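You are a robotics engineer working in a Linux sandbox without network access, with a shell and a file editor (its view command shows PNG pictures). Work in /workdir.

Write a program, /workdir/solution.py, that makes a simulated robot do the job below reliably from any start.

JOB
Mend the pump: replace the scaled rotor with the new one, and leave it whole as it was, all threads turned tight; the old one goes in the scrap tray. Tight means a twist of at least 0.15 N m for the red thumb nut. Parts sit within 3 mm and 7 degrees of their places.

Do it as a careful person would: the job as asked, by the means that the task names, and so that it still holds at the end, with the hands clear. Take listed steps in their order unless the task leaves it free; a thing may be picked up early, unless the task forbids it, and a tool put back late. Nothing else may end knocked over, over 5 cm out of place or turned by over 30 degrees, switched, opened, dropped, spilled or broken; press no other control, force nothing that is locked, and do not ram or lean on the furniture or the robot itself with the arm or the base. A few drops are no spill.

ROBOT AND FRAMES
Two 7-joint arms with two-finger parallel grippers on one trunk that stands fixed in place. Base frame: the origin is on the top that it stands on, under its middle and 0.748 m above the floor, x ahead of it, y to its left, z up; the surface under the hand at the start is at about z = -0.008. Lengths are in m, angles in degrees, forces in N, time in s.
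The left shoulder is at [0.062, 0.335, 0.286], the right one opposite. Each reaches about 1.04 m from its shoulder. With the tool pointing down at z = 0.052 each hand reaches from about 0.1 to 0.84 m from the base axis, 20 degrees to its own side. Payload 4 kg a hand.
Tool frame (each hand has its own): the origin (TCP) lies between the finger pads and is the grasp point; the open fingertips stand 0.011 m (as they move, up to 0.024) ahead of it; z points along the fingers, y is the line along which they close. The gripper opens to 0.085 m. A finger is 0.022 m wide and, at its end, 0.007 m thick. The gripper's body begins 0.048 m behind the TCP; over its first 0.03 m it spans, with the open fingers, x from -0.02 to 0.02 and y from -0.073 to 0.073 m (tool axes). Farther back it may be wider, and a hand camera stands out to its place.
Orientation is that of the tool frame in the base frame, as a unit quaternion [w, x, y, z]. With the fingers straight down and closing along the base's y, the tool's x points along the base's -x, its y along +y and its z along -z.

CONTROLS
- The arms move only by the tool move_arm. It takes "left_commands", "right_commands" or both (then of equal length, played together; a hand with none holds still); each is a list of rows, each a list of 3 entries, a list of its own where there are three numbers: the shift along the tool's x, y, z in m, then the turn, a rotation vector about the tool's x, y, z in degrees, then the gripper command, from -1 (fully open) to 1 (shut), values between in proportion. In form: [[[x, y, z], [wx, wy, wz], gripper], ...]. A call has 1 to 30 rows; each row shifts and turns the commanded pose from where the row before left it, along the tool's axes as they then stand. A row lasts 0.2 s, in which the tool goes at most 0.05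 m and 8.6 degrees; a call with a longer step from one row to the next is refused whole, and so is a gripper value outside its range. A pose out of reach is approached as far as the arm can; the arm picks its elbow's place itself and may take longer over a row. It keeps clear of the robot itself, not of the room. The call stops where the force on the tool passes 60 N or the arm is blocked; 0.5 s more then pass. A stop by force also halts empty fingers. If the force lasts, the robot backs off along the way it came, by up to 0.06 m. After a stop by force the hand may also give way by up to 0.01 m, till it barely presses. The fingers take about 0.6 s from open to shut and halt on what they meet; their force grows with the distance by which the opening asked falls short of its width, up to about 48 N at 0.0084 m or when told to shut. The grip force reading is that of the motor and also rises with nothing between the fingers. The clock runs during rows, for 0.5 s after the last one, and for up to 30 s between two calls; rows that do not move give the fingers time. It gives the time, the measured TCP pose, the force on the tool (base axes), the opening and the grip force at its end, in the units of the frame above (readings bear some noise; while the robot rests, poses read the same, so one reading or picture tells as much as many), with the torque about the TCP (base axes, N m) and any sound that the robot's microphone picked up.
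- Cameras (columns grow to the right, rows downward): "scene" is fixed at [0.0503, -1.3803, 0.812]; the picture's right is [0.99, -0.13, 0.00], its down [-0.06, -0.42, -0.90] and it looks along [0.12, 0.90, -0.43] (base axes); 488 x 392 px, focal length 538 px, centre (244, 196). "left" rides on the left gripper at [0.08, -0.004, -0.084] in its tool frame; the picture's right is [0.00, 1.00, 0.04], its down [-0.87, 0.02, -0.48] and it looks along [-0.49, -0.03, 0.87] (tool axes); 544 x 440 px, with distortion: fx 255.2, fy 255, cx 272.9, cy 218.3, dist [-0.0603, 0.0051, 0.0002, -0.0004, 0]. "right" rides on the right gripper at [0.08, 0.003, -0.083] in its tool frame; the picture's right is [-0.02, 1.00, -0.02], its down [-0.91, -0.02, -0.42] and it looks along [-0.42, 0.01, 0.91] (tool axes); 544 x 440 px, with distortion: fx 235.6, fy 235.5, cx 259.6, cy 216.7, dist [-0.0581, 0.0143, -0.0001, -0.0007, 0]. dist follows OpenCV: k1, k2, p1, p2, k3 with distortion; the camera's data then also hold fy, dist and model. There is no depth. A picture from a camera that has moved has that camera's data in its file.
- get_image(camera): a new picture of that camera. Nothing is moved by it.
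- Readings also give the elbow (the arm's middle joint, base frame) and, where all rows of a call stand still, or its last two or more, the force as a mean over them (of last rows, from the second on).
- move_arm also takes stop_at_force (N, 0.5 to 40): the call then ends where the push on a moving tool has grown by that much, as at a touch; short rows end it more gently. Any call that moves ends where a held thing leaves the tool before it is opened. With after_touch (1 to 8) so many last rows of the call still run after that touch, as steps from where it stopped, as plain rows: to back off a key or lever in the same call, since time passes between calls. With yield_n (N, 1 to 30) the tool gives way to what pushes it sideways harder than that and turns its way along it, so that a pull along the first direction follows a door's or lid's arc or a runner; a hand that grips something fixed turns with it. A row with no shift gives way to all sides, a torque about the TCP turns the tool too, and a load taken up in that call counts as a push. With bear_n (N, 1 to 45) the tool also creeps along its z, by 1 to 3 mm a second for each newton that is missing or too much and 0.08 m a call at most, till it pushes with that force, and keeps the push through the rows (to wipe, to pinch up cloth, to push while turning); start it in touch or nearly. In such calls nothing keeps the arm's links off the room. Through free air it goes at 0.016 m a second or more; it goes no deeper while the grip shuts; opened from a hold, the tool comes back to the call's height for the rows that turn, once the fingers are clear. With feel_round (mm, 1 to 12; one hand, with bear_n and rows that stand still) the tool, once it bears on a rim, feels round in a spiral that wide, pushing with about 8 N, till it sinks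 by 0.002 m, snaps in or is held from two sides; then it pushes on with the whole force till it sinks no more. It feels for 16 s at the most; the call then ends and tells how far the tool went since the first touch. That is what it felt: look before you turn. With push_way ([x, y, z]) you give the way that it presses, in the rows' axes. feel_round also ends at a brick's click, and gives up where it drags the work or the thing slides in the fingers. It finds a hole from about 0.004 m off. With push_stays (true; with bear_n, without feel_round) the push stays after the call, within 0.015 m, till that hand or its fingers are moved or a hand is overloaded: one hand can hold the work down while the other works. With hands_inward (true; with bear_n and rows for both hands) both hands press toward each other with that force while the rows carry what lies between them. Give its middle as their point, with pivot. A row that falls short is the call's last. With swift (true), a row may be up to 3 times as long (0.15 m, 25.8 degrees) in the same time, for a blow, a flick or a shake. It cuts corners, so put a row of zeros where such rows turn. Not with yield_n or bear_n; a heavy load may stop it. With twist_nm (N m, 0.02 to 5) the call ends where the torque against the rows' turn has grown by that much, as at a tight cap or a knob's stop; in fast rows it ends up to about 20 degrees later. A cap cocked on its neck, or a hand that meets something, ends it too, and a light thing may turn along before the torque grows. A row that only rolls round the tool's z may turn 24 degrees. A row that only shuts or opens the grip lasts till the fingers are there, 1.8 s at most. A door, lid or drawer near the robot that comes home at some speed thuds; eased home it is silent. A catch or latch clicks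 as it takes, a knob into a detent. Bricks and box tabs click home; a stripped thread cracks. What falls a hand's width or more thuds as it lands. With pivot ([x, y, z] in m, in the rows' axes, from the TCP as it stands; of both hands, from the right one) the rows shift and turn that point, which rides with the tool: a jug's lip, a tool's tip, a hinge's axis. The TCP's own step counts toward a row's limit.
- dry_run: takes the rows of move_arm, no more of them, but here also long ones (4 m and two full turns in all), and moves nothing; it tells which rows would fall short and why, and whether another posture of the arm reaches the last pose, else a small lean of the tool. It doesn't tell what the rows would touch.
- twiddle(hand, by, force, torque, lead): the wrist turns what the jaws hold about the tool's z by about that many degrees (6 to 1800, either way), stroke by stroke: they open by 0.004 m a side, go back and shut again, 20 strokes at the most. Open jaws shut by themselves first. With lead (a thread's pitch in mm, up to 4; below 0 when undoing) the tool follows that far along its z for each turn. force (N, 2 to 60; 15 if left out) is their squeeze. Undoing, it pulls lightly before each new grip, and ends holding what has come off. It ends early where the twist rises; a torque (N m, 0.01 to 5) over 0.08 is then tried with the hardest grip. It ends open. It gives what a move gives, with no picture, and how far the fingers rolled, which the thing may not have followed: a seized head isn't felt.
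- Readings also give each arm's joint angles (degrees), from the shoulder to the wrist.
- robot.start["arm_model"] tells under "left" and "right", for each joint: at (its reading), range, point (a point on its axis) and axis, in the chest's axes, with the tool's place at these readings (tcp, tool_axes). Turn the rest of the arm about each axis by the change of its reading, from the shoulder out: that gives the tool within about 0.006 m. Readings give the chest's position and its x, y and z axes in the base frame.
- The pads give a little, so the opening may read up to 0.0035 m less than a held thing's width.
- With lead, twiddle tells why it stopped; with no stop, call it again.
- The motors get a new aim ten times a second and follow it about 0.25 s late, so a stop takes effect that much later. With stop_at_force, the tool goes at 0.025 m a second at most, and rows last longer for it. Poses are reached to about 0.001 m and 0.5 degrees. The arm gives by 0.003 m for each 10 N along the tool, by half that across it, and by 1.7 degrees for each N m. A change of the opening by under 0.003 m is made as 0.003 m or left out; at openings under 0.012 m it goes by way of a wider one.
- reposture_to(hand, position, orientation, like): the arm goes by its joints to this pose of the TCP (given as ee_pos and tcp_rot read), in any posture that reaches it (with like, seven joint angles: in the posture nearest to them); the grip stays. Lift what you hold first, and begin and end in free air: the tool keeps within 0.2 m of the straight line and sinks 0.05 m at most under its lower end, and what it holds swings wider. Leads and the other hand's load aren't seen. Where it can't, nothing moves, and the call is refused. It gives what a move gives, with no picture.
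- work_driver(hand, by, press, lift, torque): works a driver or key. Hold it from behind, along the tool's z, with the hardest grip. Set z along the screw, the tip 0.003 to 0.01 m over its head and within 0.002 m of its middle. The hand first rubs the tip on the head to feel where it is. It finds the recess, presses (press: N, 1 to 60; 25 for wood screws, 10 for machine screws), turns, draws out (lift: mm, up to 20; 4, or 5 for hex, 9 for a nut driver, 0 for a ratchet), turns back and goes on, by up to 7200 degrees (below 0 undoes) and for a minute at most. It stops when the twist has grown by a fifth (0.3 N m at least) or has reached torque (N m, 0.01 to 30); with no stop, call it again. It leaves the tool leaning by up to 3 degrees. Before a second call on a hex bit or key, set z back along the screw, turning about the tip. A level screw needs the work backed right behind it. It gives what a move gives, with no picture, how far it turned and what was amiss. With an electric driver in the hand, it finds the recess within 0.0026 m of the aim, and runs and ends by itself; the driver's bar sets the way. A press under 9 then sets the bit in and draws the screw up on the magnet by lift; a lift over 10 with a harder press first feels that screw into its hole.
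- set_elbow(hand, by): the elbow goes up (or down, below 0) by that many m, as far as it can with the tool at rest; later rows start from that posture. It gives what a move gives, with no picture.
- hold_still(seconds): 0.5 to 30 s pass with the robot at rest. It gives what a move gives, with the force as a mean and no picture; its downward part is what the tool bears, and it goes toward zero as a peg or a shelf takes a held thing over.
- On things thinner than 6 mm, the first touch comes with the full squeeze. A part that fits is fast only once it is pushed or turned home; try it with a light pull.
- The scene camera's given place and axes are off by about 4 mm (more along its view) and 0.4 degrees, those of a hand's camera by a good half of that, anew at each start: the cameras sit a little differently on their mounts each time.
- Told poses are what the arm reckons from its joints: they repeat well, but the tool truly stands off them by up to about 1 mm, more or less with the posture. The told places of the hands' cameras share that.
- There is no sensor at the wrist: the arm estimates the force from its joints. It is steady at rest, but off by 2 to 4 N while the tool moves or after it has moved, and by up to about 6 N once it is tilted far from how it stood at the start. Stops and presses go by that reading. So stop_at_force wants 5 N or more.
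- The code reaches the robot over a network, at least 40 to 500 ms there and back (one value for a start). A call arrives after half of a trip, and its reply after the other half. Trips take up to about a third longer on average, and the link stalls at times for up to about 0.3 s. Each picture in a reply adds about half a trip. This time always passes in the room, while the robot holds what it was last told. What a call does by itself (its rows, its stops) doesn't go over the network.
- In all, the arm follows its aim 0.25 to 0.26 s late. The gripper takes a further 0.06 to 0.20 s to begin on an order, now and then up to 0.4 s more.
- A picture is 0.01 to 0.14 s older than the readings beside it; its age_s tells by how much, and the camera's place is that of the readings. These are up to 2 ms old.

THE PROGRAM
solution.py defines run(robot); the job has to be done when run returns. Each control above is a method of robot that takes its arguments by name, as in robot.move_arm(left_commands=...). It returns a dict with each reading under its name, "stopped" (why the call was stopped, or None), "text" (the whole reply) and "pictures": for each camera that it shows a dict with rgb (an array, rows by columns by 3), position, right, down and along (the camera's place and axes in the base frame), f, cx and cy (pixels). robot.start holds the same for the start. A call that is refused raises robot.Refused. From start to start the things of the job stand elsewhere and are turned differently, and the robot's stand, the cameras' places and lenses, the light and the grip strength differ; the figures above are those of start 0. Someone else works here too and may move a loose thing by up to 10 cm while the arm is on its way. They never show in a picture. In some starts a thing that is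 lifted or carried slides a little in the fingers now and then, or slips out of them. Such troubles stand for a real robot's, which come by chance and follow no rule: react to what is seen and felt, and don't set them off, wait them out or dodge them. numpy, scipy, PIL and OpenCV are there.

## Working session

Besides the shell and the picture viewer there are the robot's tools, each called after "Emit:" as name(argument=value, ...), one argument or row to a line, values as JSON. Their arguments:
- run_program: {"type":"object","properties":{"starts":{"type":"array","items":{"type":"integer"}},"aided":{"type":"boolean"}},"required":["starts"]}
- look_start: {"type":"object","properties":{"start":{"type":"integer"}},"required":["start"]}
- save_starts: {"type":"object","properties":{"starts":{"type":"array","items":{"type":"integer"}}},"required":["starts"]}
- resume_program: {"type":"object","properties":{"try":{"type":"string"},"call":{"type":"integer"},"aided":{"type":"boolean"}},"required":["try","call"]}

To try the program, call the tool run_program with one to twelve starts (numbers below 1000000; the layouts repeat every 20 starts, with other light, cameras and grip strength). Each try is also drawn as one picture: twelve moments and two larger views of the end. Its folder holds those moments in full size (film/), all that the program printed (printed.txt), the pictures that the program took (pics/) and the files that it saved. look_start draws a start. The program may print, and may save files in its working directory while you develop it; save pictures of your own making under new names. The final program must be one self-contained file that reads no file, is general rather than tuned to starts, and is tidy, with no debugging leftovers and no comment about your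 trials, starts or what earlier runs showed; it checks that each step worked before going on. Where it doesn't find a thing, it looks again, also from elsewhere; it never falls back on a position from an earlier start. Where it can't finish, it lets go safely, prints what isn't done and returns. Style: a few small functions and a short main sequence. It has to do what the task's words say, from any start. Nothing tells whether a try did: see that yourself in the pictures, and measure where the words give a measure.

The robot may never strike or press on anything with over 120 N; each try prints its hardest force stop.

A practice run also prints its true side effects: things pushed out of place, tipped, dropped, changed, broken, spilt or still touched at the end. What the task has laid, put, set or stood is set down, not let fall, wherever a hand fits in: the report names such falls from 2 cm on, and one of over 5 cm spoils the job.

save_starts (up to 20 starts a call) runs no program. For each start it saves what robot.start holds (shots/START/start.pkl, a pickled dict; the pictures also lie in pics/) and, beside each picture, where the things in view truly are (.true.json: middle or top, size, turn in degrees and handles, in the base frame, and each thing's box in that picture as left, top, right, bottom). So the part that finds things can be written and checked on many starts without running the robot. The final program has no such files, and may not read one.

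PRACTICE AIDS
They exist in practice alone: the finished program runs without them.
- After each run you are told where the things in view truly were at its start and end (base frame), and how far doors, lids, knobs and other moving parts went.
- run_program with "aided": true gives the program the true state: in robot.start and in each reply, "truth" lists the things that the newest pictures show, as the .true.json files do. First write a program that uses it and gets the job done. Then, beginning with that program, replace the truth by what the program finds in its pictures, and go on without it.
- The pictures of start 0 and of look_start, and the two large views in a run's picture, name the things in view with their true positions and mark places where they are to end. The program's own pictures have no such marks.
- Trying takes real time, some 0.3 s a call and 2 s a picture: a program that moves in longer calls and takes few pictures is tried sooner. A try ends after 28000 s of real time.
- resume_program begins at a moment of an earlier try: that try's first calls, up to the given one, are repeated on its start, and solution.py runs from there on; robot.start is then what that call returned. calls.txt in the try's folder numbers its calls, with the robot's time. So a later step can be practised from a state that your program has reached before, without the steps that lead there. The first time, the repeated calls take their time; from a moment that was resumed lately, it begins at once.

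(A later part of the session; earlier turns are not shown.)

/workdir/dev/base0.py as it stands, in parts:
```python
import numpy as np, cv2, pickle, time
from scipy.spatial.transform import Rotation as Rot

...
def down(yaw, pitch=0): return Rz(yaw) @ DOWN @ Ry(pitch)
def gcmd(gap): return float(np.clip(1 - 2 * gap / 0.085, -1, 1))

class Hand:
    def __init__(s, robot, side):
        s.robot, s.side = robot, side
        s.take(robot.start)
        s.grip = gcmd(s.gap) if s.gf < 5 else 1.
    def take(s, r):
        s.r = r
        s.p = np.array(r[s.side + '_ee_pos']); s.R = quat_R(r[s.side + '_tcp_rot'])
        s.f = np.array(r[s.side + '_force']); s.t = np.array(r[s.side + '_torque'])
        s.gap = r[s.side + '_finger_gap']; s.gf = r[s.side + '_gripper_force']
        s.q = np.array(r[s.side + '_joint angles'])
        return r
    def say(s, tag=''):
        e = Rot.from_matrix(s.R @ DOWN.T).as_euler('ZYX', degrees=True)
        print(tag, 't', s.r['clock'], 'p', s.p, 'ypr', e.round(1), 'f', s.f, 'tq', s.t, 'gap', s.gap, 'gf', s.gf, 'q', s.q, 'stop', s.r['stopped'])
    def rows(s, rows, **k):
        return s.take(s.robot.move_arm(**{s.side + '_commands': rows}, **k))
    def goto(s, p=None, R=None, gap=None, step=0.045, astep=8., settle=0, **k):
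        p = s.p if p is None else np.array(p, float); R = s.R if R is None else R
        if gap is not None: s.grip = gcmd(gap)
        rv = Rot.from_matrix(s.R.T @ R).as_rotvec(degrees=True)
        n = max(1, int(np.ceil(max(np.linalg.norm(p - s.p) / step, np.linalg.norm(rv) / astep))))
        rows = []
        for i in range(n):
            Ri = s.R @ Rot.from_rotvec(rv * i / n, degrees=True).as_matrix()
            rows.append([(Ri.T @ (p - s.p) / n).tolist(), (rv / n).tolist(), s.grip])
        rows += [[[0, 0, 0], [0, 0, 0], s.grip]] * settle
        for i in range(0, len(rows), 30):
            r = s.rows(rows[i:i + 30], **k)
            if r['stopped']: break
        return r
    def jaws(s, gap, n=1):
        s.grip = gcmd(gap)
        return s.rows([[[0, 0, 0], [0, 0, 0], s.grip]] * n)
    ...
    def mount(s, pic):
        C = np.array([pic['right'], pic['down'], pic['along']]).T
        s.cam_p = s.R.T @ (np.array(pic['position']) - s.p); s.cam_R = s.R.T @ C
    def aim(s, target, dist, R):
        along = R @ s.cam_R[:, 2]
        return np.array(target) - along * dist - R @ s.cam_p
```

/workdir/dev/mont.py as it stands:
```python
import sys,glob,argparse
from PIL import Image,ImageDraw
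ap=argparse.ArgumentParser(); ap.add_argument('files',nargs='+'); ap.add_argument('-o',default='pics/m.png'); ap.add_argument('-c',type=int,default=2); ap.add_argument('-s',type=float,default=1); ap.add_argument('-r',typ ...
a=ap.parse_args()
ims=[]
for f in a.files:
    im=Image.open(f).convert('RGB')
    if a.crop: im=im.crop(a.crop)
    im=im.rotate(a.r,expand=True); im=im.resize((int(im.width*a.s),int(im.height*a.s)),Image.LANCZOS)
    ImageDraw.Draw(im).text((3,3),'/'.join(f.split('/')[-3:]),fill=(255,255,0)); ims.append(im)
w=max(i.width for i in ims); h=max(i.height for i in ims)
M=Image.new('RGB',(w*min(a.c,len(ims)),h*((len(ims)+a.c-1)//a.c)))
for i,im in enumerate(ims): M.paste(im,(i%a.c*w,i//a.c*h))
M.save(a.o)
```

View /workdir/pics/a.png

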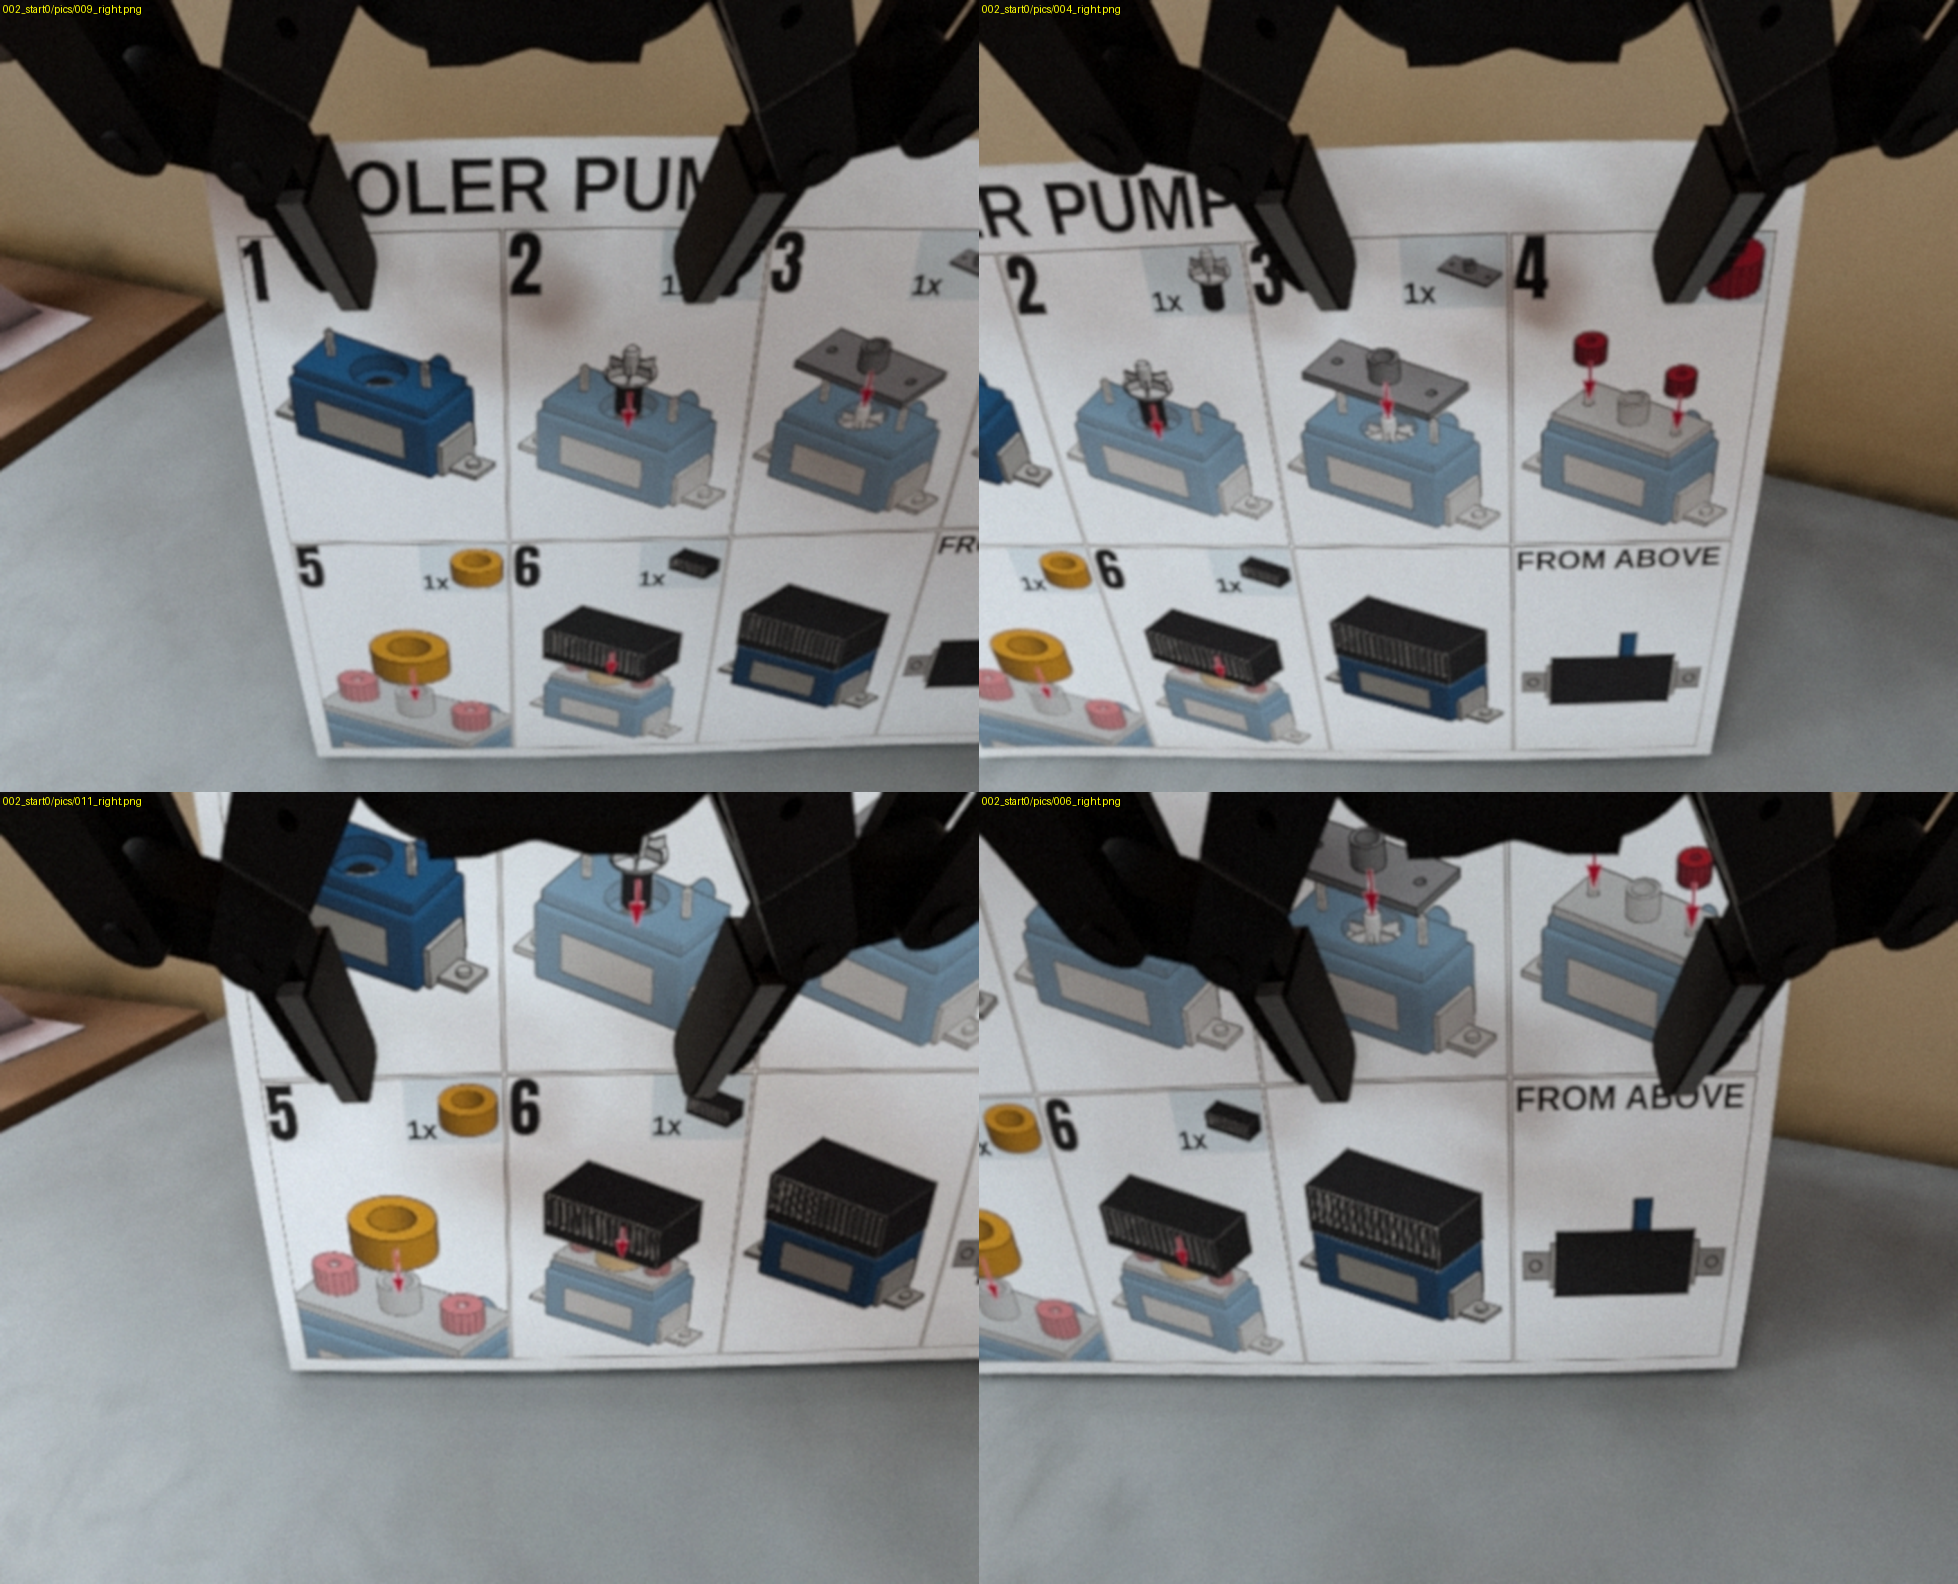

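View /workdir/pics/b.png

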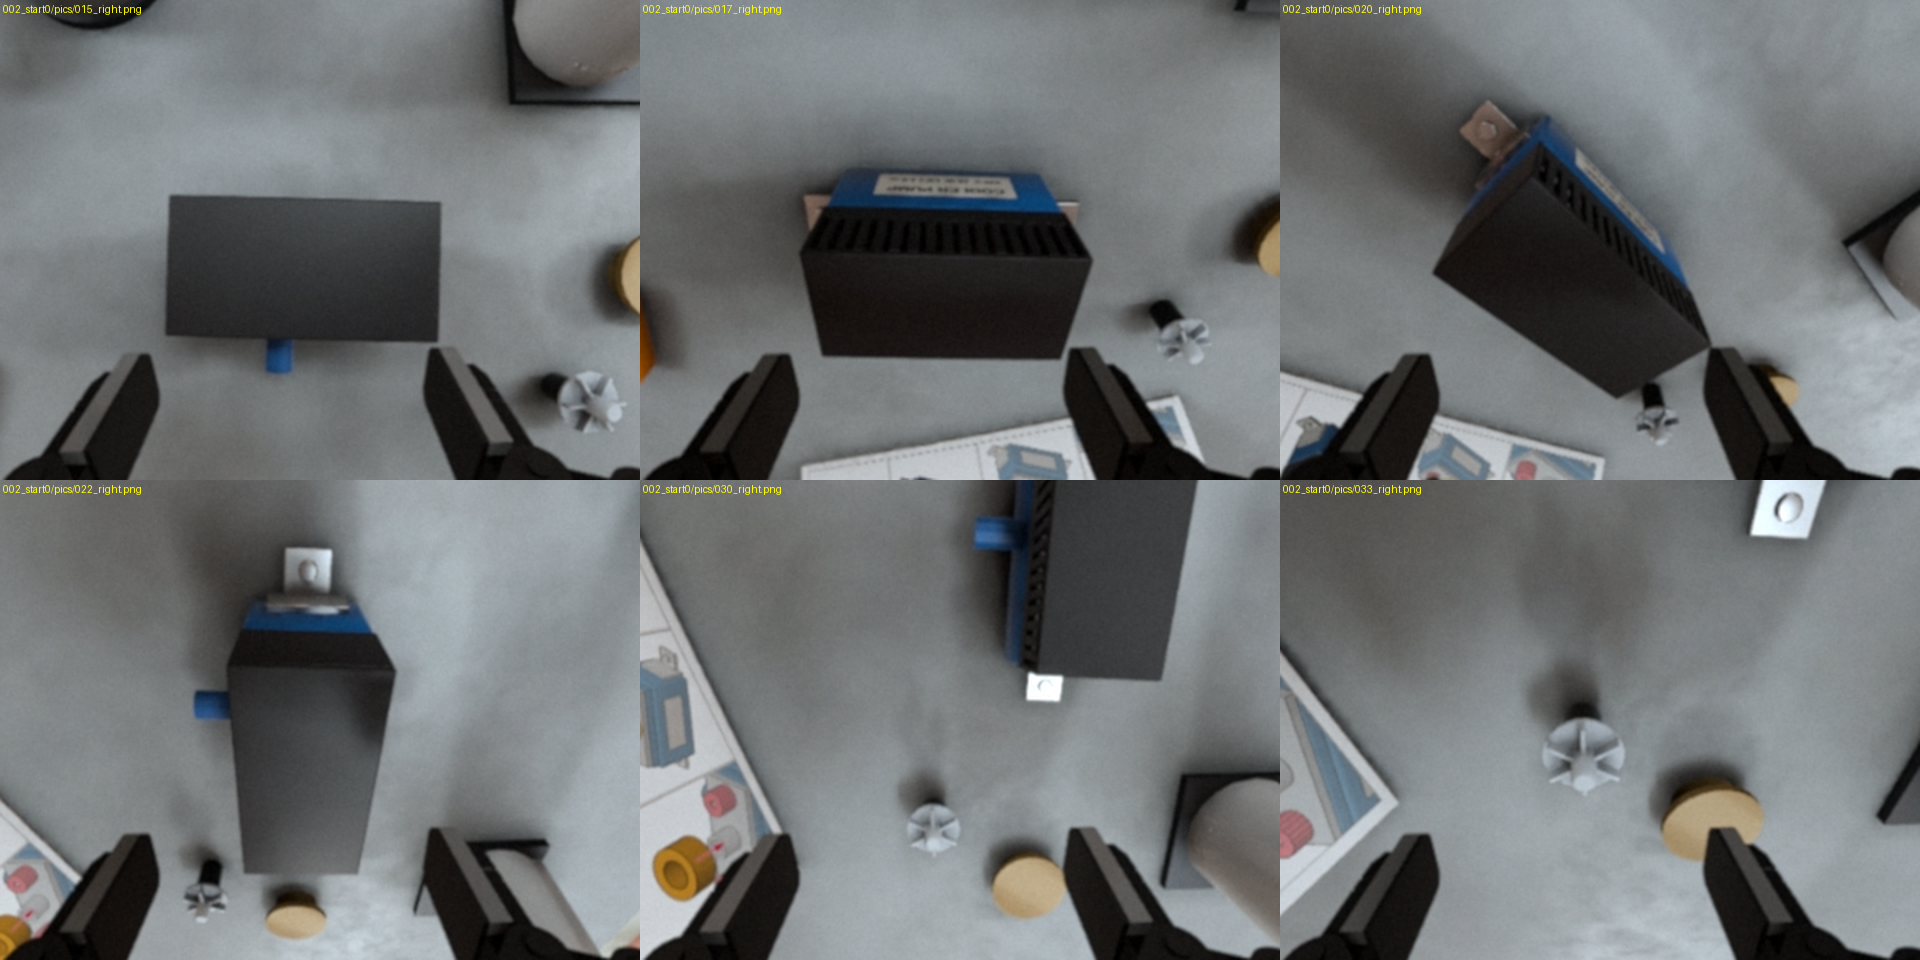

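Emit:
save_starts(
  starts=[20,21,22,23,24,25,26,27,28,29,30,31,32,33,34,35,36,37,38,39],
)

```text
shots/20: start.pkl, pics/000_scene.true.json, pics/000_right.true.json, pics/000_left.true.json
shots/21: start.pkl, pics/000_scene.true.json, pics/000_right.true.json, pics/000_left.true.json
shots/22: start.pkl, pics/000_scene.true.json, pics/000_right.true.json, pics/000_left.true.json
shots/23: start.pkl, pics/000_scene.true.json, pics/000_right.true.json, pics/000_left.true.json
shots/24: start.pkl, 
shots/25: start.pkl, pics/000_scene.true.json, pics/000_right.true.json, pics/000_left.true.json
shots/26: start.pkl, pics/000_scene.true.json, pics/000_right.true.json, pics/000_left.true.json
shots/27: start.pkl, pics/000_scene.true.json, pics/000_right.true.json, pics/000_left.true.json
shots/28: start.pkl, pics/000_scene.true.json, pics/000_right.true.json, pics/000_left.true.json
shots/29: start.pkl, pics/000_scene.true.json, pics/000_right.true.json, pics/000_left.true.json
shots/30: start.pkl, pics/000_scene.true.json, pics/000_right.true.json, pics/000_left.true.json
shots/31: start.pkl, 
shots/32: start.pkl, pics/000_scene.true.json, pics/000_right.true.json, pics/000_left.true.json
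shots/33: start.pkl, pics/000_scene.true.json, pics/000_right.true.json, pics/000_left.true.json
shots/34: start.pkl, pics/000_scene.true.json, pics/000_right.true.json, pics/000_left.true.json
shots/35: start.pkl, pics/000_scene.true.json, pics/000_right.true.json, pics/000_left.true.json
shots/36: start.pkl, pics/000_scene.true.json, pics/000_right.true.json, pics/000_left.true.json
shots/37: start.pkl, pics/000_scene.true.json, pics/000_right.true.json, pics/000_left.true.json
shots/38: start.pkl, pics/000_scene.true.json, pics/000_right.true.json, pics/000_left.true.json
shots/39: start.pkl, pics/000_scene.true.json, pics/000_right.true.json, pics/000_left.true.json
```

```bash
cd /workdir && cat > dev/e2.py <<'E'
def tr(robot, h):
    r = robot.get_image(camera=h.side)
    for t in r['truth']:
        if 'centre' in t and not any(k in t['name'] for k in ('leaflet', 'stand', 'tray')): print('   ', t)
    return r
def run(robot):
    h = Hand(robot, 'right'); h.mount(robot.start['pictures']['right'])
    c = np.array([0.224, 0.139, 0]); Z = np.array([0, 0, 1.])
    R = down(-93)
    h.goto(c + 0.13 * Z, R); h.say(); h.goto(c + 0.11 * Z, R); h.say(); tr(robot, h)
    h.goto(c + 0.078 * Z, R, stop_at_force=8); h.say()
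    h.jaws(0.056); h.say('grip'); tr(robot, h)
    for i in range(6):
        h.rows([[[0, 0, -0.002], [0, 0, 0], h.grip]]); h.say('up')
    h.goto(c + 0.135 * Z, R, step=0.015); h.say('lifted'); tr(robot, h)
    d = np.array([0.30, -0.01, 0])
    h.goto(d + 0.135 * Z, R); h.goto(d + 0.04 * Z, R); h.goto(d + 0.02 * Z, R, stop_at_force=6, step=0.002); h.say('set'); print(h.r['text'])
    h.jaws(0.085); h.goto(d + 0.13 * Z, R); tr(robot, h)
    for yaw, pitch in ((-93, 25), (-93, 0), (-93, -20), (-180, 0), (-3, -20)):
        R = down(yaw, pitch)
        h.goto(h.aim([0.224, 0.139, 0.06], 0.16, R), R); h.say(); tr(robot, h)
E
cat dev/base0.py dev/e2.py > solution.py
cat > dev/lay.py <<'E'
import json,glob,sys
S=sorted(int(p.split('/')[1]) for p in glob.glob('shots/*'))
for s in sorted(S,key=lambda s:(s%20,s)):
    T={}
    for f in glob.glob(f'shots/{s}/pics/*.true.json'):
        for x in json.load(open(f))['things']:
            if 'centre' in x: T[x['name']]=x
    print(s,' '.join(f"{n.split()[-1][:5]}({T[n]['centre'][0]:.2f},{T[n]['centre'][1]:.2f},{T[n]['yaw']:.0f}{',T%d'%T[n]['tilt'] if T[n]['tilt'] else ''})" for n in ('pump strainer','new rotor','scrap tray','pump leaflet','rotor stand') if n in T), T['pump strainer']['size'][0] if 'pump strainer' in T else '')
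E
python3 dev/lay.py
```

```text
0 strai(0.22,0.14,-93) rotor(0.31,0.31,-29) tray(0.30,-0.16,-106) leafl(0.56,0.20,-73) stand(0.23,0.37,-37,T180) 0.115
20 strai(0.22,0.14,-93) rotor(0.31,0.31,-29) tray(0.30,-0.16,-106) leafl(0.56,0.20,-73) stand(0.23,0.37,-37,T180) 0.115
1 strai(0.50,0.04,5) rotor(0.42,-0.08,-25) tray(0.76,-0.06,43) leafl(0.54,0.40,-8) stand(0.27,0.00,-141) 0.11
21 strai(0.50,0.04,5) rotor(0.42,-0.08,-25) tray(0.76,-0.06,43) leafl(0.54,0.40,-8) stand(0.27,0.00,-141) 0.11
2 strai(0.33,0.07,-93) rotor(0.28,0.37,5) tray(0.33,-0.28,-96) leafl(0.57,-0.06,-104) stand(0.29,0.29,-160,T180) 0.109
22 strai(0.33,0.07,-93) rotor(0.28,0.37,5) tray(0.33,-0.28,-96) leafl(0.57,-0.06,-104) stand(0.29,0.29,-160,T180) 0.109
3 strai(0.55,-0.00,7) rotor(0.24,0.09,-77) leafl(0.62,0.26,17) stand(0.35,-0.08,-39) 0.113
23 strai(0.55,-0.00,7) rotor(0.24,0.09,-77) leafl(0.62,0.26,17) stand(0.35,-0.08,-39) 0.113
4 strai(0.30,0.11,-86) rotor(0.15,0.26,117) tray(0.29,-0.21,-129) leafl(0.63,-0.03,-70) stand(0.20,0.31,-139) 0.105
24  
5 strai(0.25,0.07,-90) rotor(0.17,0.18,92) tray(0.12,-0.16,-97) leafl(0.48,-0.01,-87) 0.121
25 strai(0.25,0.07,-90) rotor(0.17,0.18,92) leafl(0.48,-0.01,-87) stand(0.16,0.29,146) 0.121
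6 strai(0.27,0.15,-92) rotor(0.19,0.14,-2) tray(0.19,-0.12,-86) leafl(0.50,0.20,-80) stand(0.26,0.37,160,T180) 0.11
26 strai(0.27,0.15,-92) rotor(0.19,0.14,-2) tray(0.19,-0.12,-86) leafl(0.50,0.20,-80) stand(0.26,0.37,160,T180) 0.11
7 strai(0.30,0.09,-95) rotor(0.20,0.25,-171) tray(0.21,-0.27,-119) leafl(0.55,0.09,-80) stand(0.31,0.26,-172) 0.12
27 strai(0.30,0.09,-95) rotor(0.20,0.25,-171) tray(0.21,-0.27,-119) leafl(0.55,0.09,-80) stand(0.31,0.26,-172) 0.12
8 strai(0.28,0.11,-85) rotor(0.18,0.15,-9) tray(0.21,-0.23,-116) leafl(0.67,0.10,-80) stand(0.20,0.33,164) 0.109
28 strai(0.28,0.11,-85) rotor(0.18,0.15,-10) tray(0.21,-0.23,-116) leafl(0.67,0.10,-80) stand(0.20,0.33,164) 0.109
9 strai(0.24,0.19,-85) rotor(0.33,0.07,34) tray(0.30,-0.12,-114) leafl(0.59,0.08,-64) stand(0.16,0.43,-159) 0.118
29 strai(0.24,0.19,-85) rotor(0.33,0.07,34) tray(0.30,-0.12,-114) leafl(0.59,0.08,-64) stand(0.16,0.43,-159) 0.118
10 strai(0.24,0.05,-87) rotor(0.27,0.19,68) tray(0.37,-0.21,-70) leafl(0.56,-0.09,-92) stand(0.16,0.27,-143) 0.105
30 strai(0.24,0.05,-87) rotor(0.27,0.19,68) tray(0.37,-0.21,-70) leafl(0.56,-0.09,-92) stand(0.16,0.27,-143) 0.105
11  
31  
12 strai(0.49,-0.00,179) rotor(0.56,0.09,-113) tray(0.27,0.04,-179) leafl(0.39,-0.29,158) stand(0.71,0.04,52) 0.108
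32 strai(0.49,-0.00,179) rotor(0.56,0.09,-113) tray(0.27,0.04,-179) leafl(0.39,-0.29,158) stand(0.71,0.04,52) 0.108
13 strai(0.30,0.12,-89) rotor(0.37,0.19,-175) tray(0.26,-0.17,-126) leafl(0.65,0.18,-104) stand(0.26,0.35,19,T180) 0.11
33 strai(0.30,0.12,-89) rotor(0.37,0.19,-175) tray(0.26,-0.17,-126) leafl(0.65,0.18,-104) stand(0.26,0.35,19,T180) 0.11
14 strai(0.23,0.11,-97) rotor(0.34,0.06,-96) tray(0.27,-0.21,-108) leafl(0.60,0.04,-85) stand(0.29,0.31,121) 0.105
34 strai(0.23,0.11,-97) rotor(0.34,0.06,-96) tray(0.27,-0.21,-108) leafl(0.60,0.04,-85) stand(0.29,0.31,121) 0.105
15 strai(0.29,0.05,-92) rotor(0.34,0.16,171) tray(0.18,-0.00,-91) leafl(0.53,0.11,-77) stand(0.24,0.26,163) 0.11
35 strai(0.29,0.05,-92) rotor(0.34,0.16,171) tray(0.18,-0.00,-91) leafl(0.53,0.11,-77) stand(0.24,0.26,163) 0.11
16 strai(0.49,0.03,4) rotor(0.35,-0.10,-142) leafl(0.56,0.35,16) stand(0.33,0.04,-31) 0.12
36 strai(0.49,0.03,4) rotor(0.35,-0.10,-142) tray(0.65,0.03,31) leafl(0.56,0.35,16) stand(0.33,0.04,-31) 0.12
17 strai(0.50,0.04,7) rotor(0.67,0.06,-120) leafl(0.55,0.29,24) stand(0.34,0.03,-128) 0.108
37 strai(0.50,0.04,7) rotor(0.67,0.06,-120) leafl(0.55,0.29,24) stand(0.34,0.03,-128) 0.108
18 strai(0.34,-0.01,6) rotor(0.22,0.06,148) tray(0.61,-0.05,38) leafl(0.41,0.28,19) 0.117
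38 strai(0.34,-0.01,6) rotor(0.22,0.06,148) tray(0.61,-0.05,38) leafl(0.41,0.28,19) 0.117
19 strai(0.29,0.07,-89) rotor(0.43,0.21,-18) tray(0.30,-0.10,-79) leafl(0.56,-0.06,-90) stand(0.32,0.26,141,T180) 0.11
39 strai(0.29,0.07,-89) rotor(0.43,0.21,-18) tray(0.30,-0.10,-79) leafl(0.56,-0.06,-90) stand(0.32,0.26,141,T180) 0.11
```

Emit:
run_program(
  starts=[0],
  aided=true,
)

```text
start 0: the program ran to its end; ended at 43 s after 30 calls; force stops 0; side effects: none; picture: runs/004_start0/film.png
truly, at the start (base frame, m): new rotor middle [0.306, 0.306, 0.018], turned -29.0 degrees; pump strainer middle [0.224, 0.139, 0.064], turned -93.0 degrees; scrap tray top [0.301, -0.157, -0.004], turned -106.0 degrees; pump leaflet middle [0.56, 0.195, 0.117], turned -73.0 degrees; rotor stand middle [0.233, 0.368, 0.003], turned -37.0 degrees; scrap tray middle [0.301, -0.157, 0.004], turned -106.0 degrees
truly, at the end (base frame, m): new rotor middle [0.306, 0.306, 0.018], turned -29.0 degrees; pump cover middle [0.224, 0.139, 0.063], turned -93.0 degrees; filter ring middle [0.224, 0.139, 0.067], turned -93.0 degrees; red thumb nut middle [0.226, 0.177, 0.065], turned -93.0 degrees; red thumb nut middle [0.222, 0.101, 0.065], turned -178.0 degrees; pump strainer middle [0.3, -0.01, 0.012], turned -93.0 degrees; scrap tray top [0.301, -0.157, -0.004], turned -106.0 degrees; rotor stand middle [0.233, 0.368, 0.003], turned -37.0 degrees; scrap tray middle [0.301, -0.157, 0.004], turned -106.0 degrees; pump leaflet middle [0.56, 0.195, 0.117], turned -73.0 degrees
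, 0.023, 0.014], 'yaw': -178.0, 'tilt': 0, 'foot_top_z': [0.058, 0.073]}
    {'name': 'pump strainer', 'centre': [0.3, -0.01, 0.012], 'size': [0.115, 0.06, 0.041], 'yaw': -93.0, 'tilt': 0, 'foot_top_z': [-0.008, 0.033]}
 t 36.9 p [0.2119 0.144  0.1234] ypr [ 1.8e+02 -1.0e-01  3.0e-01] f [-1.1  1.2  0.4] tq [-0.27 -0.01 -0.01] gap 0.0852 gf 0.0 q [  41.    50.2  -57.    89.6   44.9   65.8 -108.1] stop None
    {'name': 'new rotor', 'centre': [0.306, 0.306, 0.018], 'size': [0.036, 0.036, 0.052], 'yaw': -29.0, 'tilt': 0, 'foot_top_z': [-0.008, 0.044]}
    {'name': 'pump cover', 'centre': [0.224, 0.139, 0.063], 'size': [0.103, 0.049, 0.023], 'yaw': -93.0, 'tilt': 0, 'foot_top_z': [0.051, 0.074]}
    {'name': 'filter ring', 'centre': [0.224, 0.139, 0.067], 'size': [0.043, 0.043, 0.018], 'yaw': -93.0, 'tilt': 0, 'foot_top_z': [0.058, 0.076]}
    {'name': 'red thumb nut', 'centre': [0.226, 0.177, 0.065], 'size': [0.023, 0.023, 0.014], 'yaw': -93.0, 'tilt': 0, 'foot_top_z': [0.057, 0.072]}
    {'name': 'red thumb nut', 'centre': [0.222, 0.101, 0.065], 'size': [0.023, 0.023, 0.014], 'yaw': -178.0, 'tilt': 0, 'foot_top_z': [0.058, 0.073]}
    {'name': 'pump strainer', 'centre': [0.3, -0.01, 0.012], 'size': [0.115, 0.06, 0.041], 'yaw': -93.0, 'tilt': 0, 'foot_top_z': [-0.008, 0.033]}
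    {'name': 'scaled rotor', 'centre': [0.224, 0.139, 0.035], 'size': [0.036, 0.036, 0.052], 'yaw': -93.0, 'tilt': 0, 'foot_top_z': [0.009, 0.062]}
 t 42.5 p [0.2135 0.1351 0.1236] ypr [ -2.7 -20.1   0.2] f [-1.   0.3 -0.6] tq [-0.1  -0.07  0.05] gap 0.0852 gf 0.1 q [ 45.4  62.4 -77.2  96.5  76.5  90.8  40.4] stop None
    {'name': 'new rotor', 'centre': [0.306, 0.306, 0.018], 'size': [0.036, 0.036, 0.052], 'yaw': -29.0, 'tilt': 0, 'foot_top_z': [-0.008, 0.044]}
    {'name': 'pump cover', 'centre': [0.224, 0.139, 0.063], 'size': [0.103, 0.049, 0.023], 'yaw': -93.0, 'tilt': 0, 'foot_top_z': [0.051, 0.074]}
    {'name': 'filter ring', 'centre': [0.224, 0.139, 0.067], 'size': [0.043, 0.043, 0.018], 'yaw': -93.0, 'tilt': 0, 'foot_top_z': [0.058, 0.076]}
    {'name': 'red thumb nut', 'centre': [0.226, 0.177, 0.065], 'size': [0.023, 0.023, 0.014], 'yaw': -93.0, 'tilt': 0, 'foot_top_z': [0.057, 0.072]}
    {'name': 'red thumb nut', 'centre': [0.222, 0.101, 0.065], 'size': [0.023, 0.023, 0.014], 'yaw': -178.0, 'tilt': 0, 'foot_top_z': [0.058, 0.073]}
    {'name': 'pump strainer', 'centre': [0.3, -0.01, 0.012], 'size': [0.115, 0.06, 0.041], 'yaw': -93.0, 'tilt': 0, 'foot_top_z': [-0.008, 0.033]}
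```

```bash
cd /workdir && grep -v "^    {" runs/004_start0/printed.txt | grep " t " | cut -c1-190; ls runs/004_start0/pics/*right.png | tail -n +2 | xargs python3 dev/mont.py -c 3 -s 1.2 -o pics/a.png
```

```text
 t 3.0 p [0.2237 0.138  0.1287] ypr [-93.4  -0.2   0.2] f [ 0.1  0.7 -0.5] tq [-0.18  0.05  0.09] gap 0.0852 gf 0.1 q [ 82.   36.3  17.9  91.8 -12.7  54.2  26.7] stop None
 t 4.0 p [0.2244 0.1392 0.111 ] ypr [-92.8  -0.1   0.1] f [-1.5  0.5  1.6] tq [-0.15 -0.11  0.  ] gap 0.0852 gf 0.1 q [ 81.9  37.9  18.   92.7 -13.9  51.7  28.4] stop None
 t 6.5 p [0.2233 0.1394 0.0776] ypr [-92.8  -0.1   0.1] f [-1.9 -0.9  2.3] tq [ 0.23 -0.31  0.11] gap 0.0852 gf 0.2 q [ 81.2  40.8  16.7  94.4 -14.7  47.   29. ] stop None
grip t 8.3 p [0.2235 0.1393 0.0777] ypr [-92.8   0.1  -0.4] f [-3.   0.1  2. ] tq [-0.02 -0.42 -0.01] gap 0.0595 gf 18.0 q [ 80.7  40.8  16.3  94.3 -15.1  47.2  29.5] stop None
up t 9.5 p [0.2235 0.1393 0.0778] ypr [-92.8   0.1  -0.4] f [-2.5  1.4 -3. ] tq [ 0.01 -0.42 -0.02] gap 0.0595 gf 18.8 q [ 80.7  40.8  16.3  94.3 -15.   47.2  29.4] stop None
up t 10.4 p [0.2235 0.1393 0.0778] ypr [-92.8   0.1  -0.4] f [-2.   2.6 -8.2] tq [ 0.02 -0.42 -0.03] gap 0.0595 gf 18.1 q [ 80.7  40.8  16.3  94.4 -15.   47.1  29.4] stop None
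up t 11.4 p [0.2235 0.1393 0.0778] ypr [-92.8   0.1  -0.4] f [ -1.6   3.7 -12.1] tq [ 0.08 -0.45 -0.01] gap 0.0595 gf 17.8 q [ 80.7  40.8  16.3  94.4 -15.   47.1  29.4] stop None
up t 12.3 p [0.2235 0.1393 0.0778] ypr [-92.8   0.1  -0.4] f [ -1.2   5.  -16.1] tq [ 0.12 -0.47 -0.01] gap 0.0595 gf 17.8 q [ 80.7  40.8  16.3  94.4 -14.9  47.1  29.4] stop None
up t 13.2 p [0.2235 0.1393 0.0778] ypr [-92.8  -0.   -0.3] f [ -0.7   6.2 -19.8] tq [ 0.17 -0.49 -0.02] gap 0.0595 gf 18.2 q [ 80.7  40.8  16.3  94.4 -14.9  47.1  29.3] stop None
up t 14.3 p [0.2237 0.1396 0.0904] ypr [-92.8   0.1  -0.4] f [-2.6  1.4 -0.4] tq [-0.2  -0.38  0.03] gap 0.0595 gf 18.7 q [ 80.8  39.6  16.6  93.8 -14.5  48.8  29. ] stop None
lifted t 15.8 p [0.2242 0.1389 0.1344] ypr [-93.2  -0.1   0.1] f [-2.1  1.  -1.9] tq [-0.1  -0.28  0.04] gap 0.0595 gf 18.0 q [ 82.8  35.9  19.3  91.4 -13.5  55.   27.7] stop None
set t 21.9 p [ 0.3001 -0.0099  0.026 ] ypr [-92.8  -0.   -0.2] f [-2.2  1.   1.2] tq [-0.21 -0.27  0.08] gap 0.0595 gf 17.9 q [ 62.6  38.5  13.9 115.7 -18.9  28.   52.3] stop stopped in row 
 t 26.4 p [0.2175 0.102  0.1119] ypr [-93.1  24.5   0.3] f [-3.4  0.1 -0.2] tq [ 0.   -0.4  -0.22] gap 0.0852 gf 0.1 q [ 58.   25.9  -7.4 124.2 -38.7   9.3  60. ] stop None
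 t 28.4 p [0.2186 0.1279 0.1232] ypr [-92.8   0.4  -0.1] f [-2.6  0.5 -0.8] tq [-0.2  -0.33  0.06] gap 0.0852 gf 0.2 q [ 84.6  35.6  21.7  95.2 -16.1  51.9  30.6] stop None
 t 33.3 p [0.2203 0.1491 0.1237] ypr [-93.1 -19.8  -0. ] f [-4.   0.6  2.6] tq [ 0.08 -0.5   0.17] gap 0.0852 gf 0.1 q [ 49.   67.8 -69.2  64.1  53.9 101.1 -20.4] stop None
 t 36.9 p [0.2119 0.144  0.1234] ypr [ 1.8e+02 -1.0e-01  3.0e-01] f [-1.1  1.2  0.4] tq [-0.27 -0.01 -0.01] gap 0.0852 gf 0.0 q [  41.    50.2  -57.    89.6   44.9   65.8 -108.1] stop None
 t 42.5 p [0.2135 0.1351 0.1236] ypr [ -2.7 -20.1   0.2] f [-1.   0.3 -0.6] tq [-0.1  -0.07  0.05] gap 0.0852 gf 0.1 q [ 45.4  62.4 -77.2  96.5  76.5  90.8  40.4] stop None
```

View /workdir/pics/a.png

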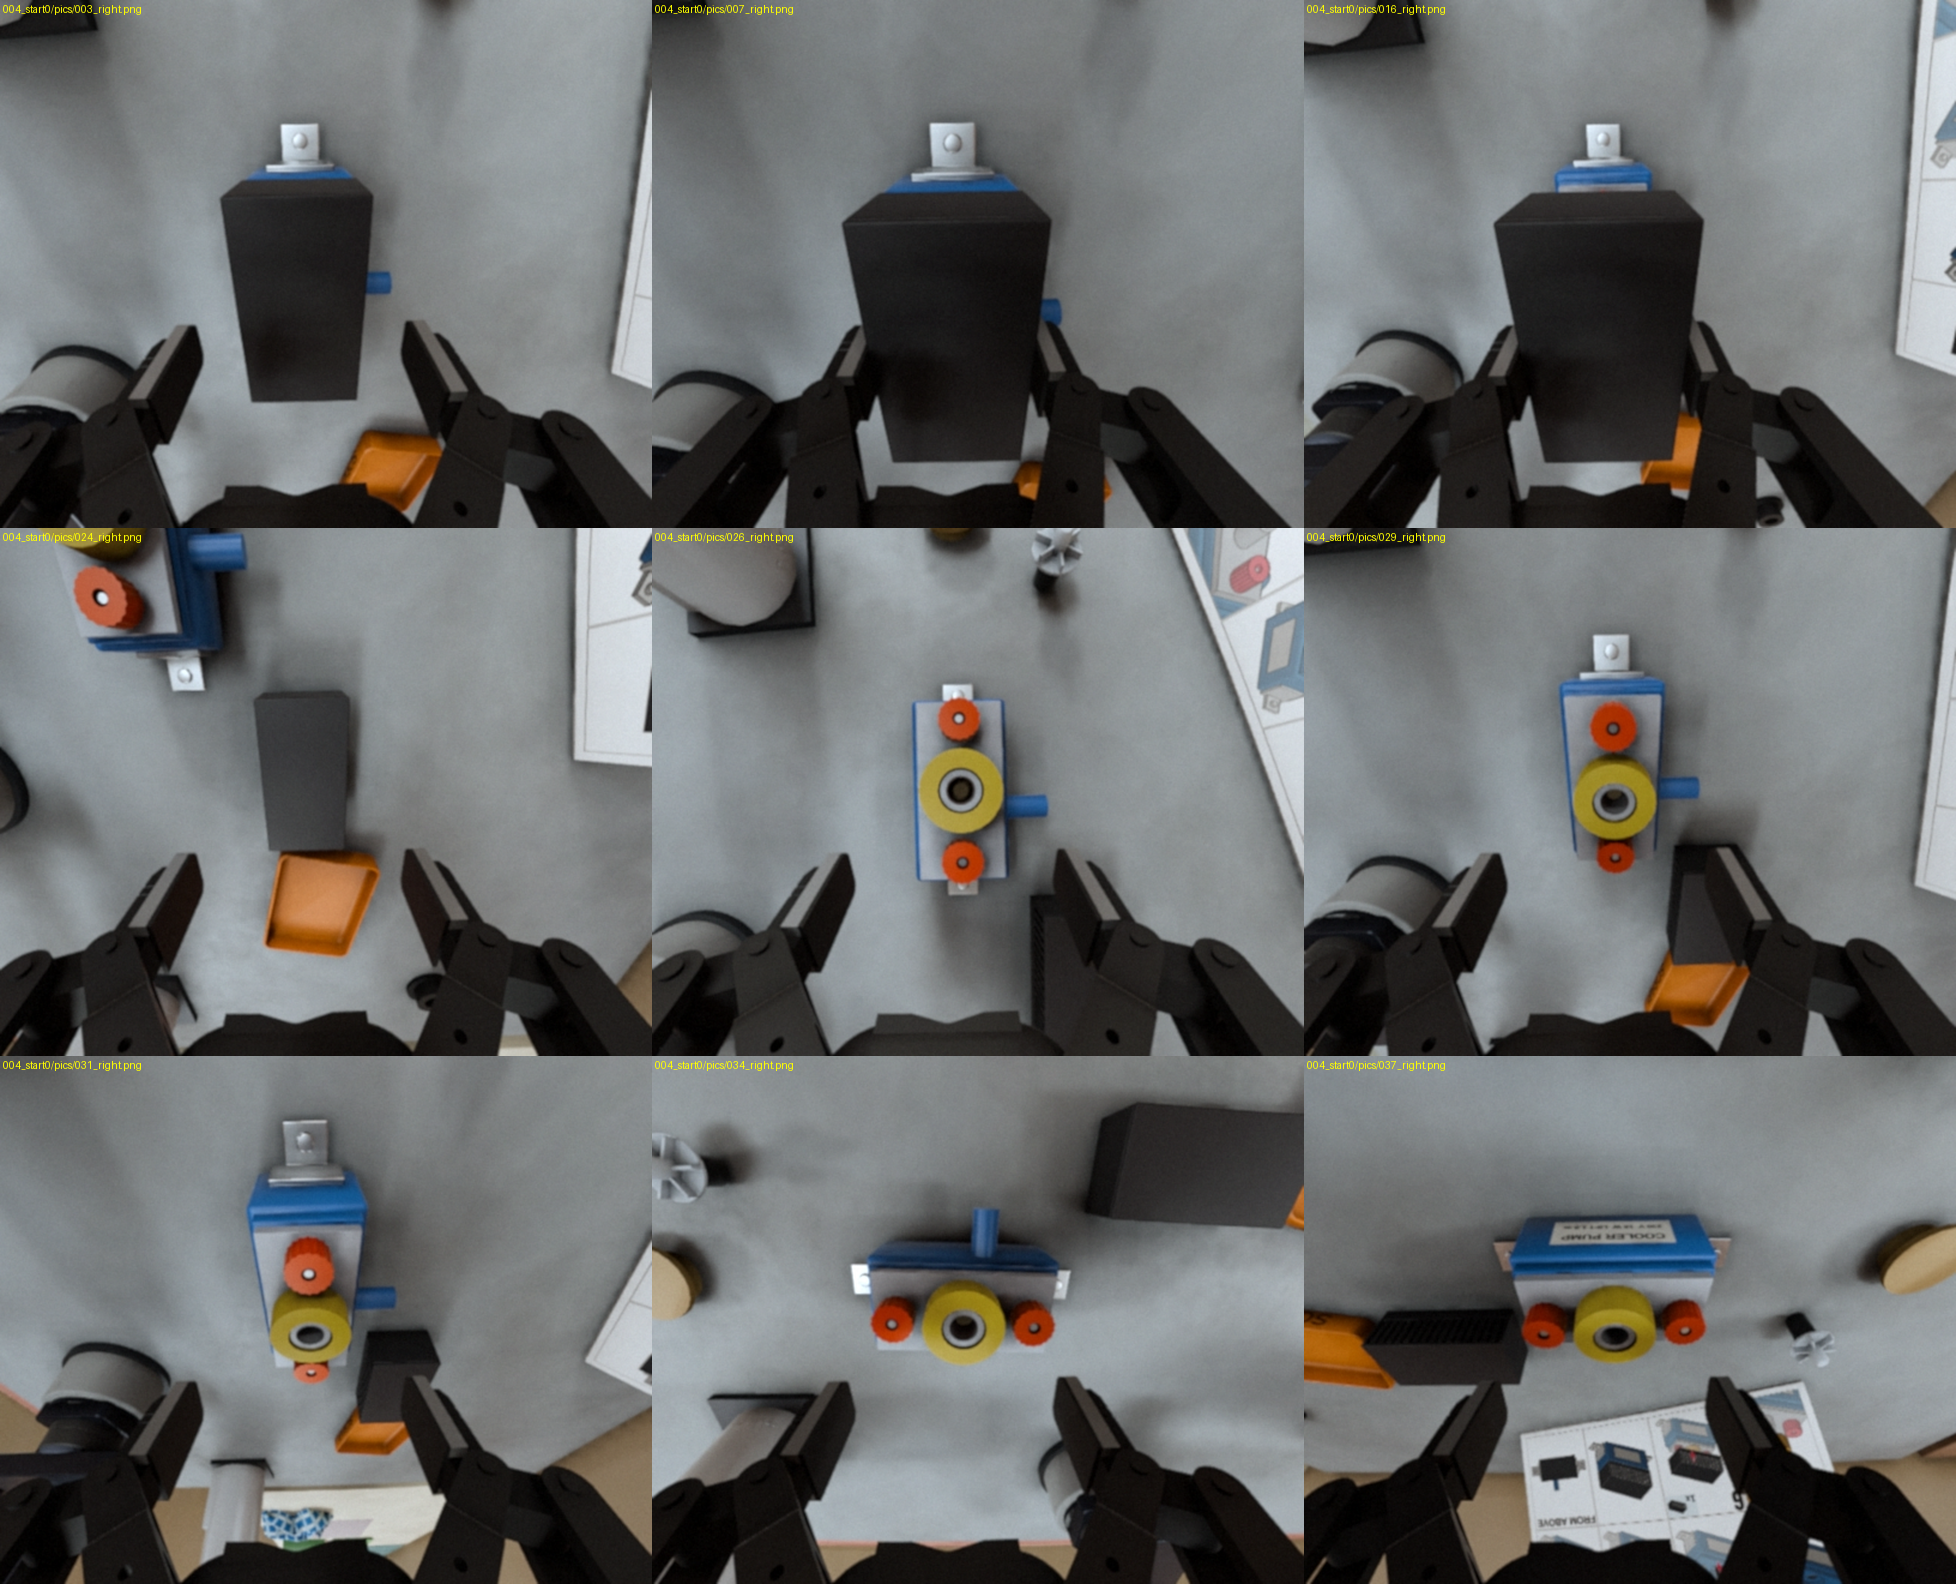

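```bash
cd /workdir && python3 - <<'E'
s=open('dev/base0.py').read()
s=s.replace("""        s.grip = gcmd(s.gap) if s.gf < 5 else 1.
""","""        s.grip = gcmd(s.gap) if s.gf < 5 else 1.
        s.sync()
    def sync(s):
        s.cp, s.cR = s.p.copy(), s.R.copy()
""")
s=s.replace("""        return s.take(s.robot.move_arm(**{s.side + '_commands': rows}, **k))
""","""        r = s.take(s.robot.move_arm(**{s.side + '_commands': rows}, **k))
        for d, w, g in rows:
            s.cp = s.cp + s.cR @ d; s.cR = s.cR @ Rot.from_rotvec(w, degrees=True).as_matrix()
        if r['stopped'] or 'bear_n' in k: s.sync()
        return r
    def extra(s):
        return [l for l in s.r['text'].split('\\n') if not l.startswith(('left_', 'right_', 'chest', 'clock', 'right joints', 'left joints'))]
""")
a=s.index("    def goto"); b=s.index("    def jaws")
s=s[:a]+s[a:b].replace("s.p","s.cp").replace("s.R","s.cR")+s[b:]
s=s.replace("""'p', s.p, 'ypr'""","""'p', s.p, 'e', ((s.p - s.cp) * 1000).round(1), 'ypr'""").replace("""'q', s.q, 'stop', s.r['stopped'])""","""'q', s.q.round().astype(int), *s.extra())""")
s=s.replace("import numpy as np, cv2, pickle, time","import numpy as np, cv2, pickle, time\nnp.set_printoptions(suppress=True)")
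s+='''
def tr(robot, h, keys=()):
    r = robot.get_image(camera=h.side)
    for t in r['truth']:
        if 'centre' in t and any(k in t['name'] for k in keys): print('   ', *t.values())
    return r
Z = np.array([0, 0, 1.])
'''
open('dev/base0.py','w').write(s)
E
cat > dev/e3.py <<'E'
def run(robot):
    h = Hand(robot, 'right'); h.mount(robot.get_image(camera='right')['pictures']['right'])
    c = np.array([0.224, 0.139, 0])
    R = down(-93)
    h.goto(c + 0.13 * Z, R); h.say(); h.goto(c + 0.11 * Z, R, gap=0.06); h.say()
    h.goto(c + 0.086 * Z, R, stop_at_force=8); h.say()
    h.jaws(0.040); h.say('grip'); tr(robot, h, ['ring'])
    for i in range(4):
        h.rows([[[0, 0, -0.003], [0, 0, 0], h.grip]]); h.say('up')
    h.goto(c + 0.125 * Z, R, step=0.015); h.say('lifted'); tr(robot, h, ['ring'])
    d = np.array([0.33, 0.12, 0])
    h.goto(d + 0.125 * Z, R); h.goto(d + 0.03 * Z, R); h.goto(d + 0.01 * Z, R, stop_at_force=6, step=0.002); h.say('set')
    h.jaws(0.06); h.goto(d + 0.12 * Z, R, gap=0.04); h.say(); tr(robot, h, ['ring'])
    for n in ([0.226, 0.177, 0], [0.222, 0.101, 0]):
        n = np.array(n)
        h.goto(n + 0.12 * Z, R, gap=0.036); h.say(); tr(robot, h, ['nut'])
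        h.goto(n + 0.09 * Z, R); h.goto(n + 0.07 * Z, R, stop_at_force=6, step=0.002); h.say('touch cover')
        h.goto(n + 0.083 * Z, R); h.say(); tr(robot, h, ['nut'])
        h.take(robot.twiddle(hand='right', by=-360, force=30, lead=-1.0)); h.say('tw'); h.sync(); tr(robot, h, ['nut'])
        h.take(robot.twiddle(hand='right', by=-360, force=30, lead=-1.0)); h.say('tw'); h.sync(); tr(robot, h, ['nut'])
        h.goto(n + 0.12 * Z, gap=0.036); h.say()
E
cat dev/base0.py dev/e3.py > solution.py; sed -n 15,22p runs/004_start0/calls.txt
```

```text
15 17.7 s move_arm
16 19.0 s move_arm
17 21.9 s move_arm
18 23.0 s move_arm
19 24.4 s move_arm
20 24.6 s get_image
21 26.4 s move_arm
22 26.6 s get_image
```

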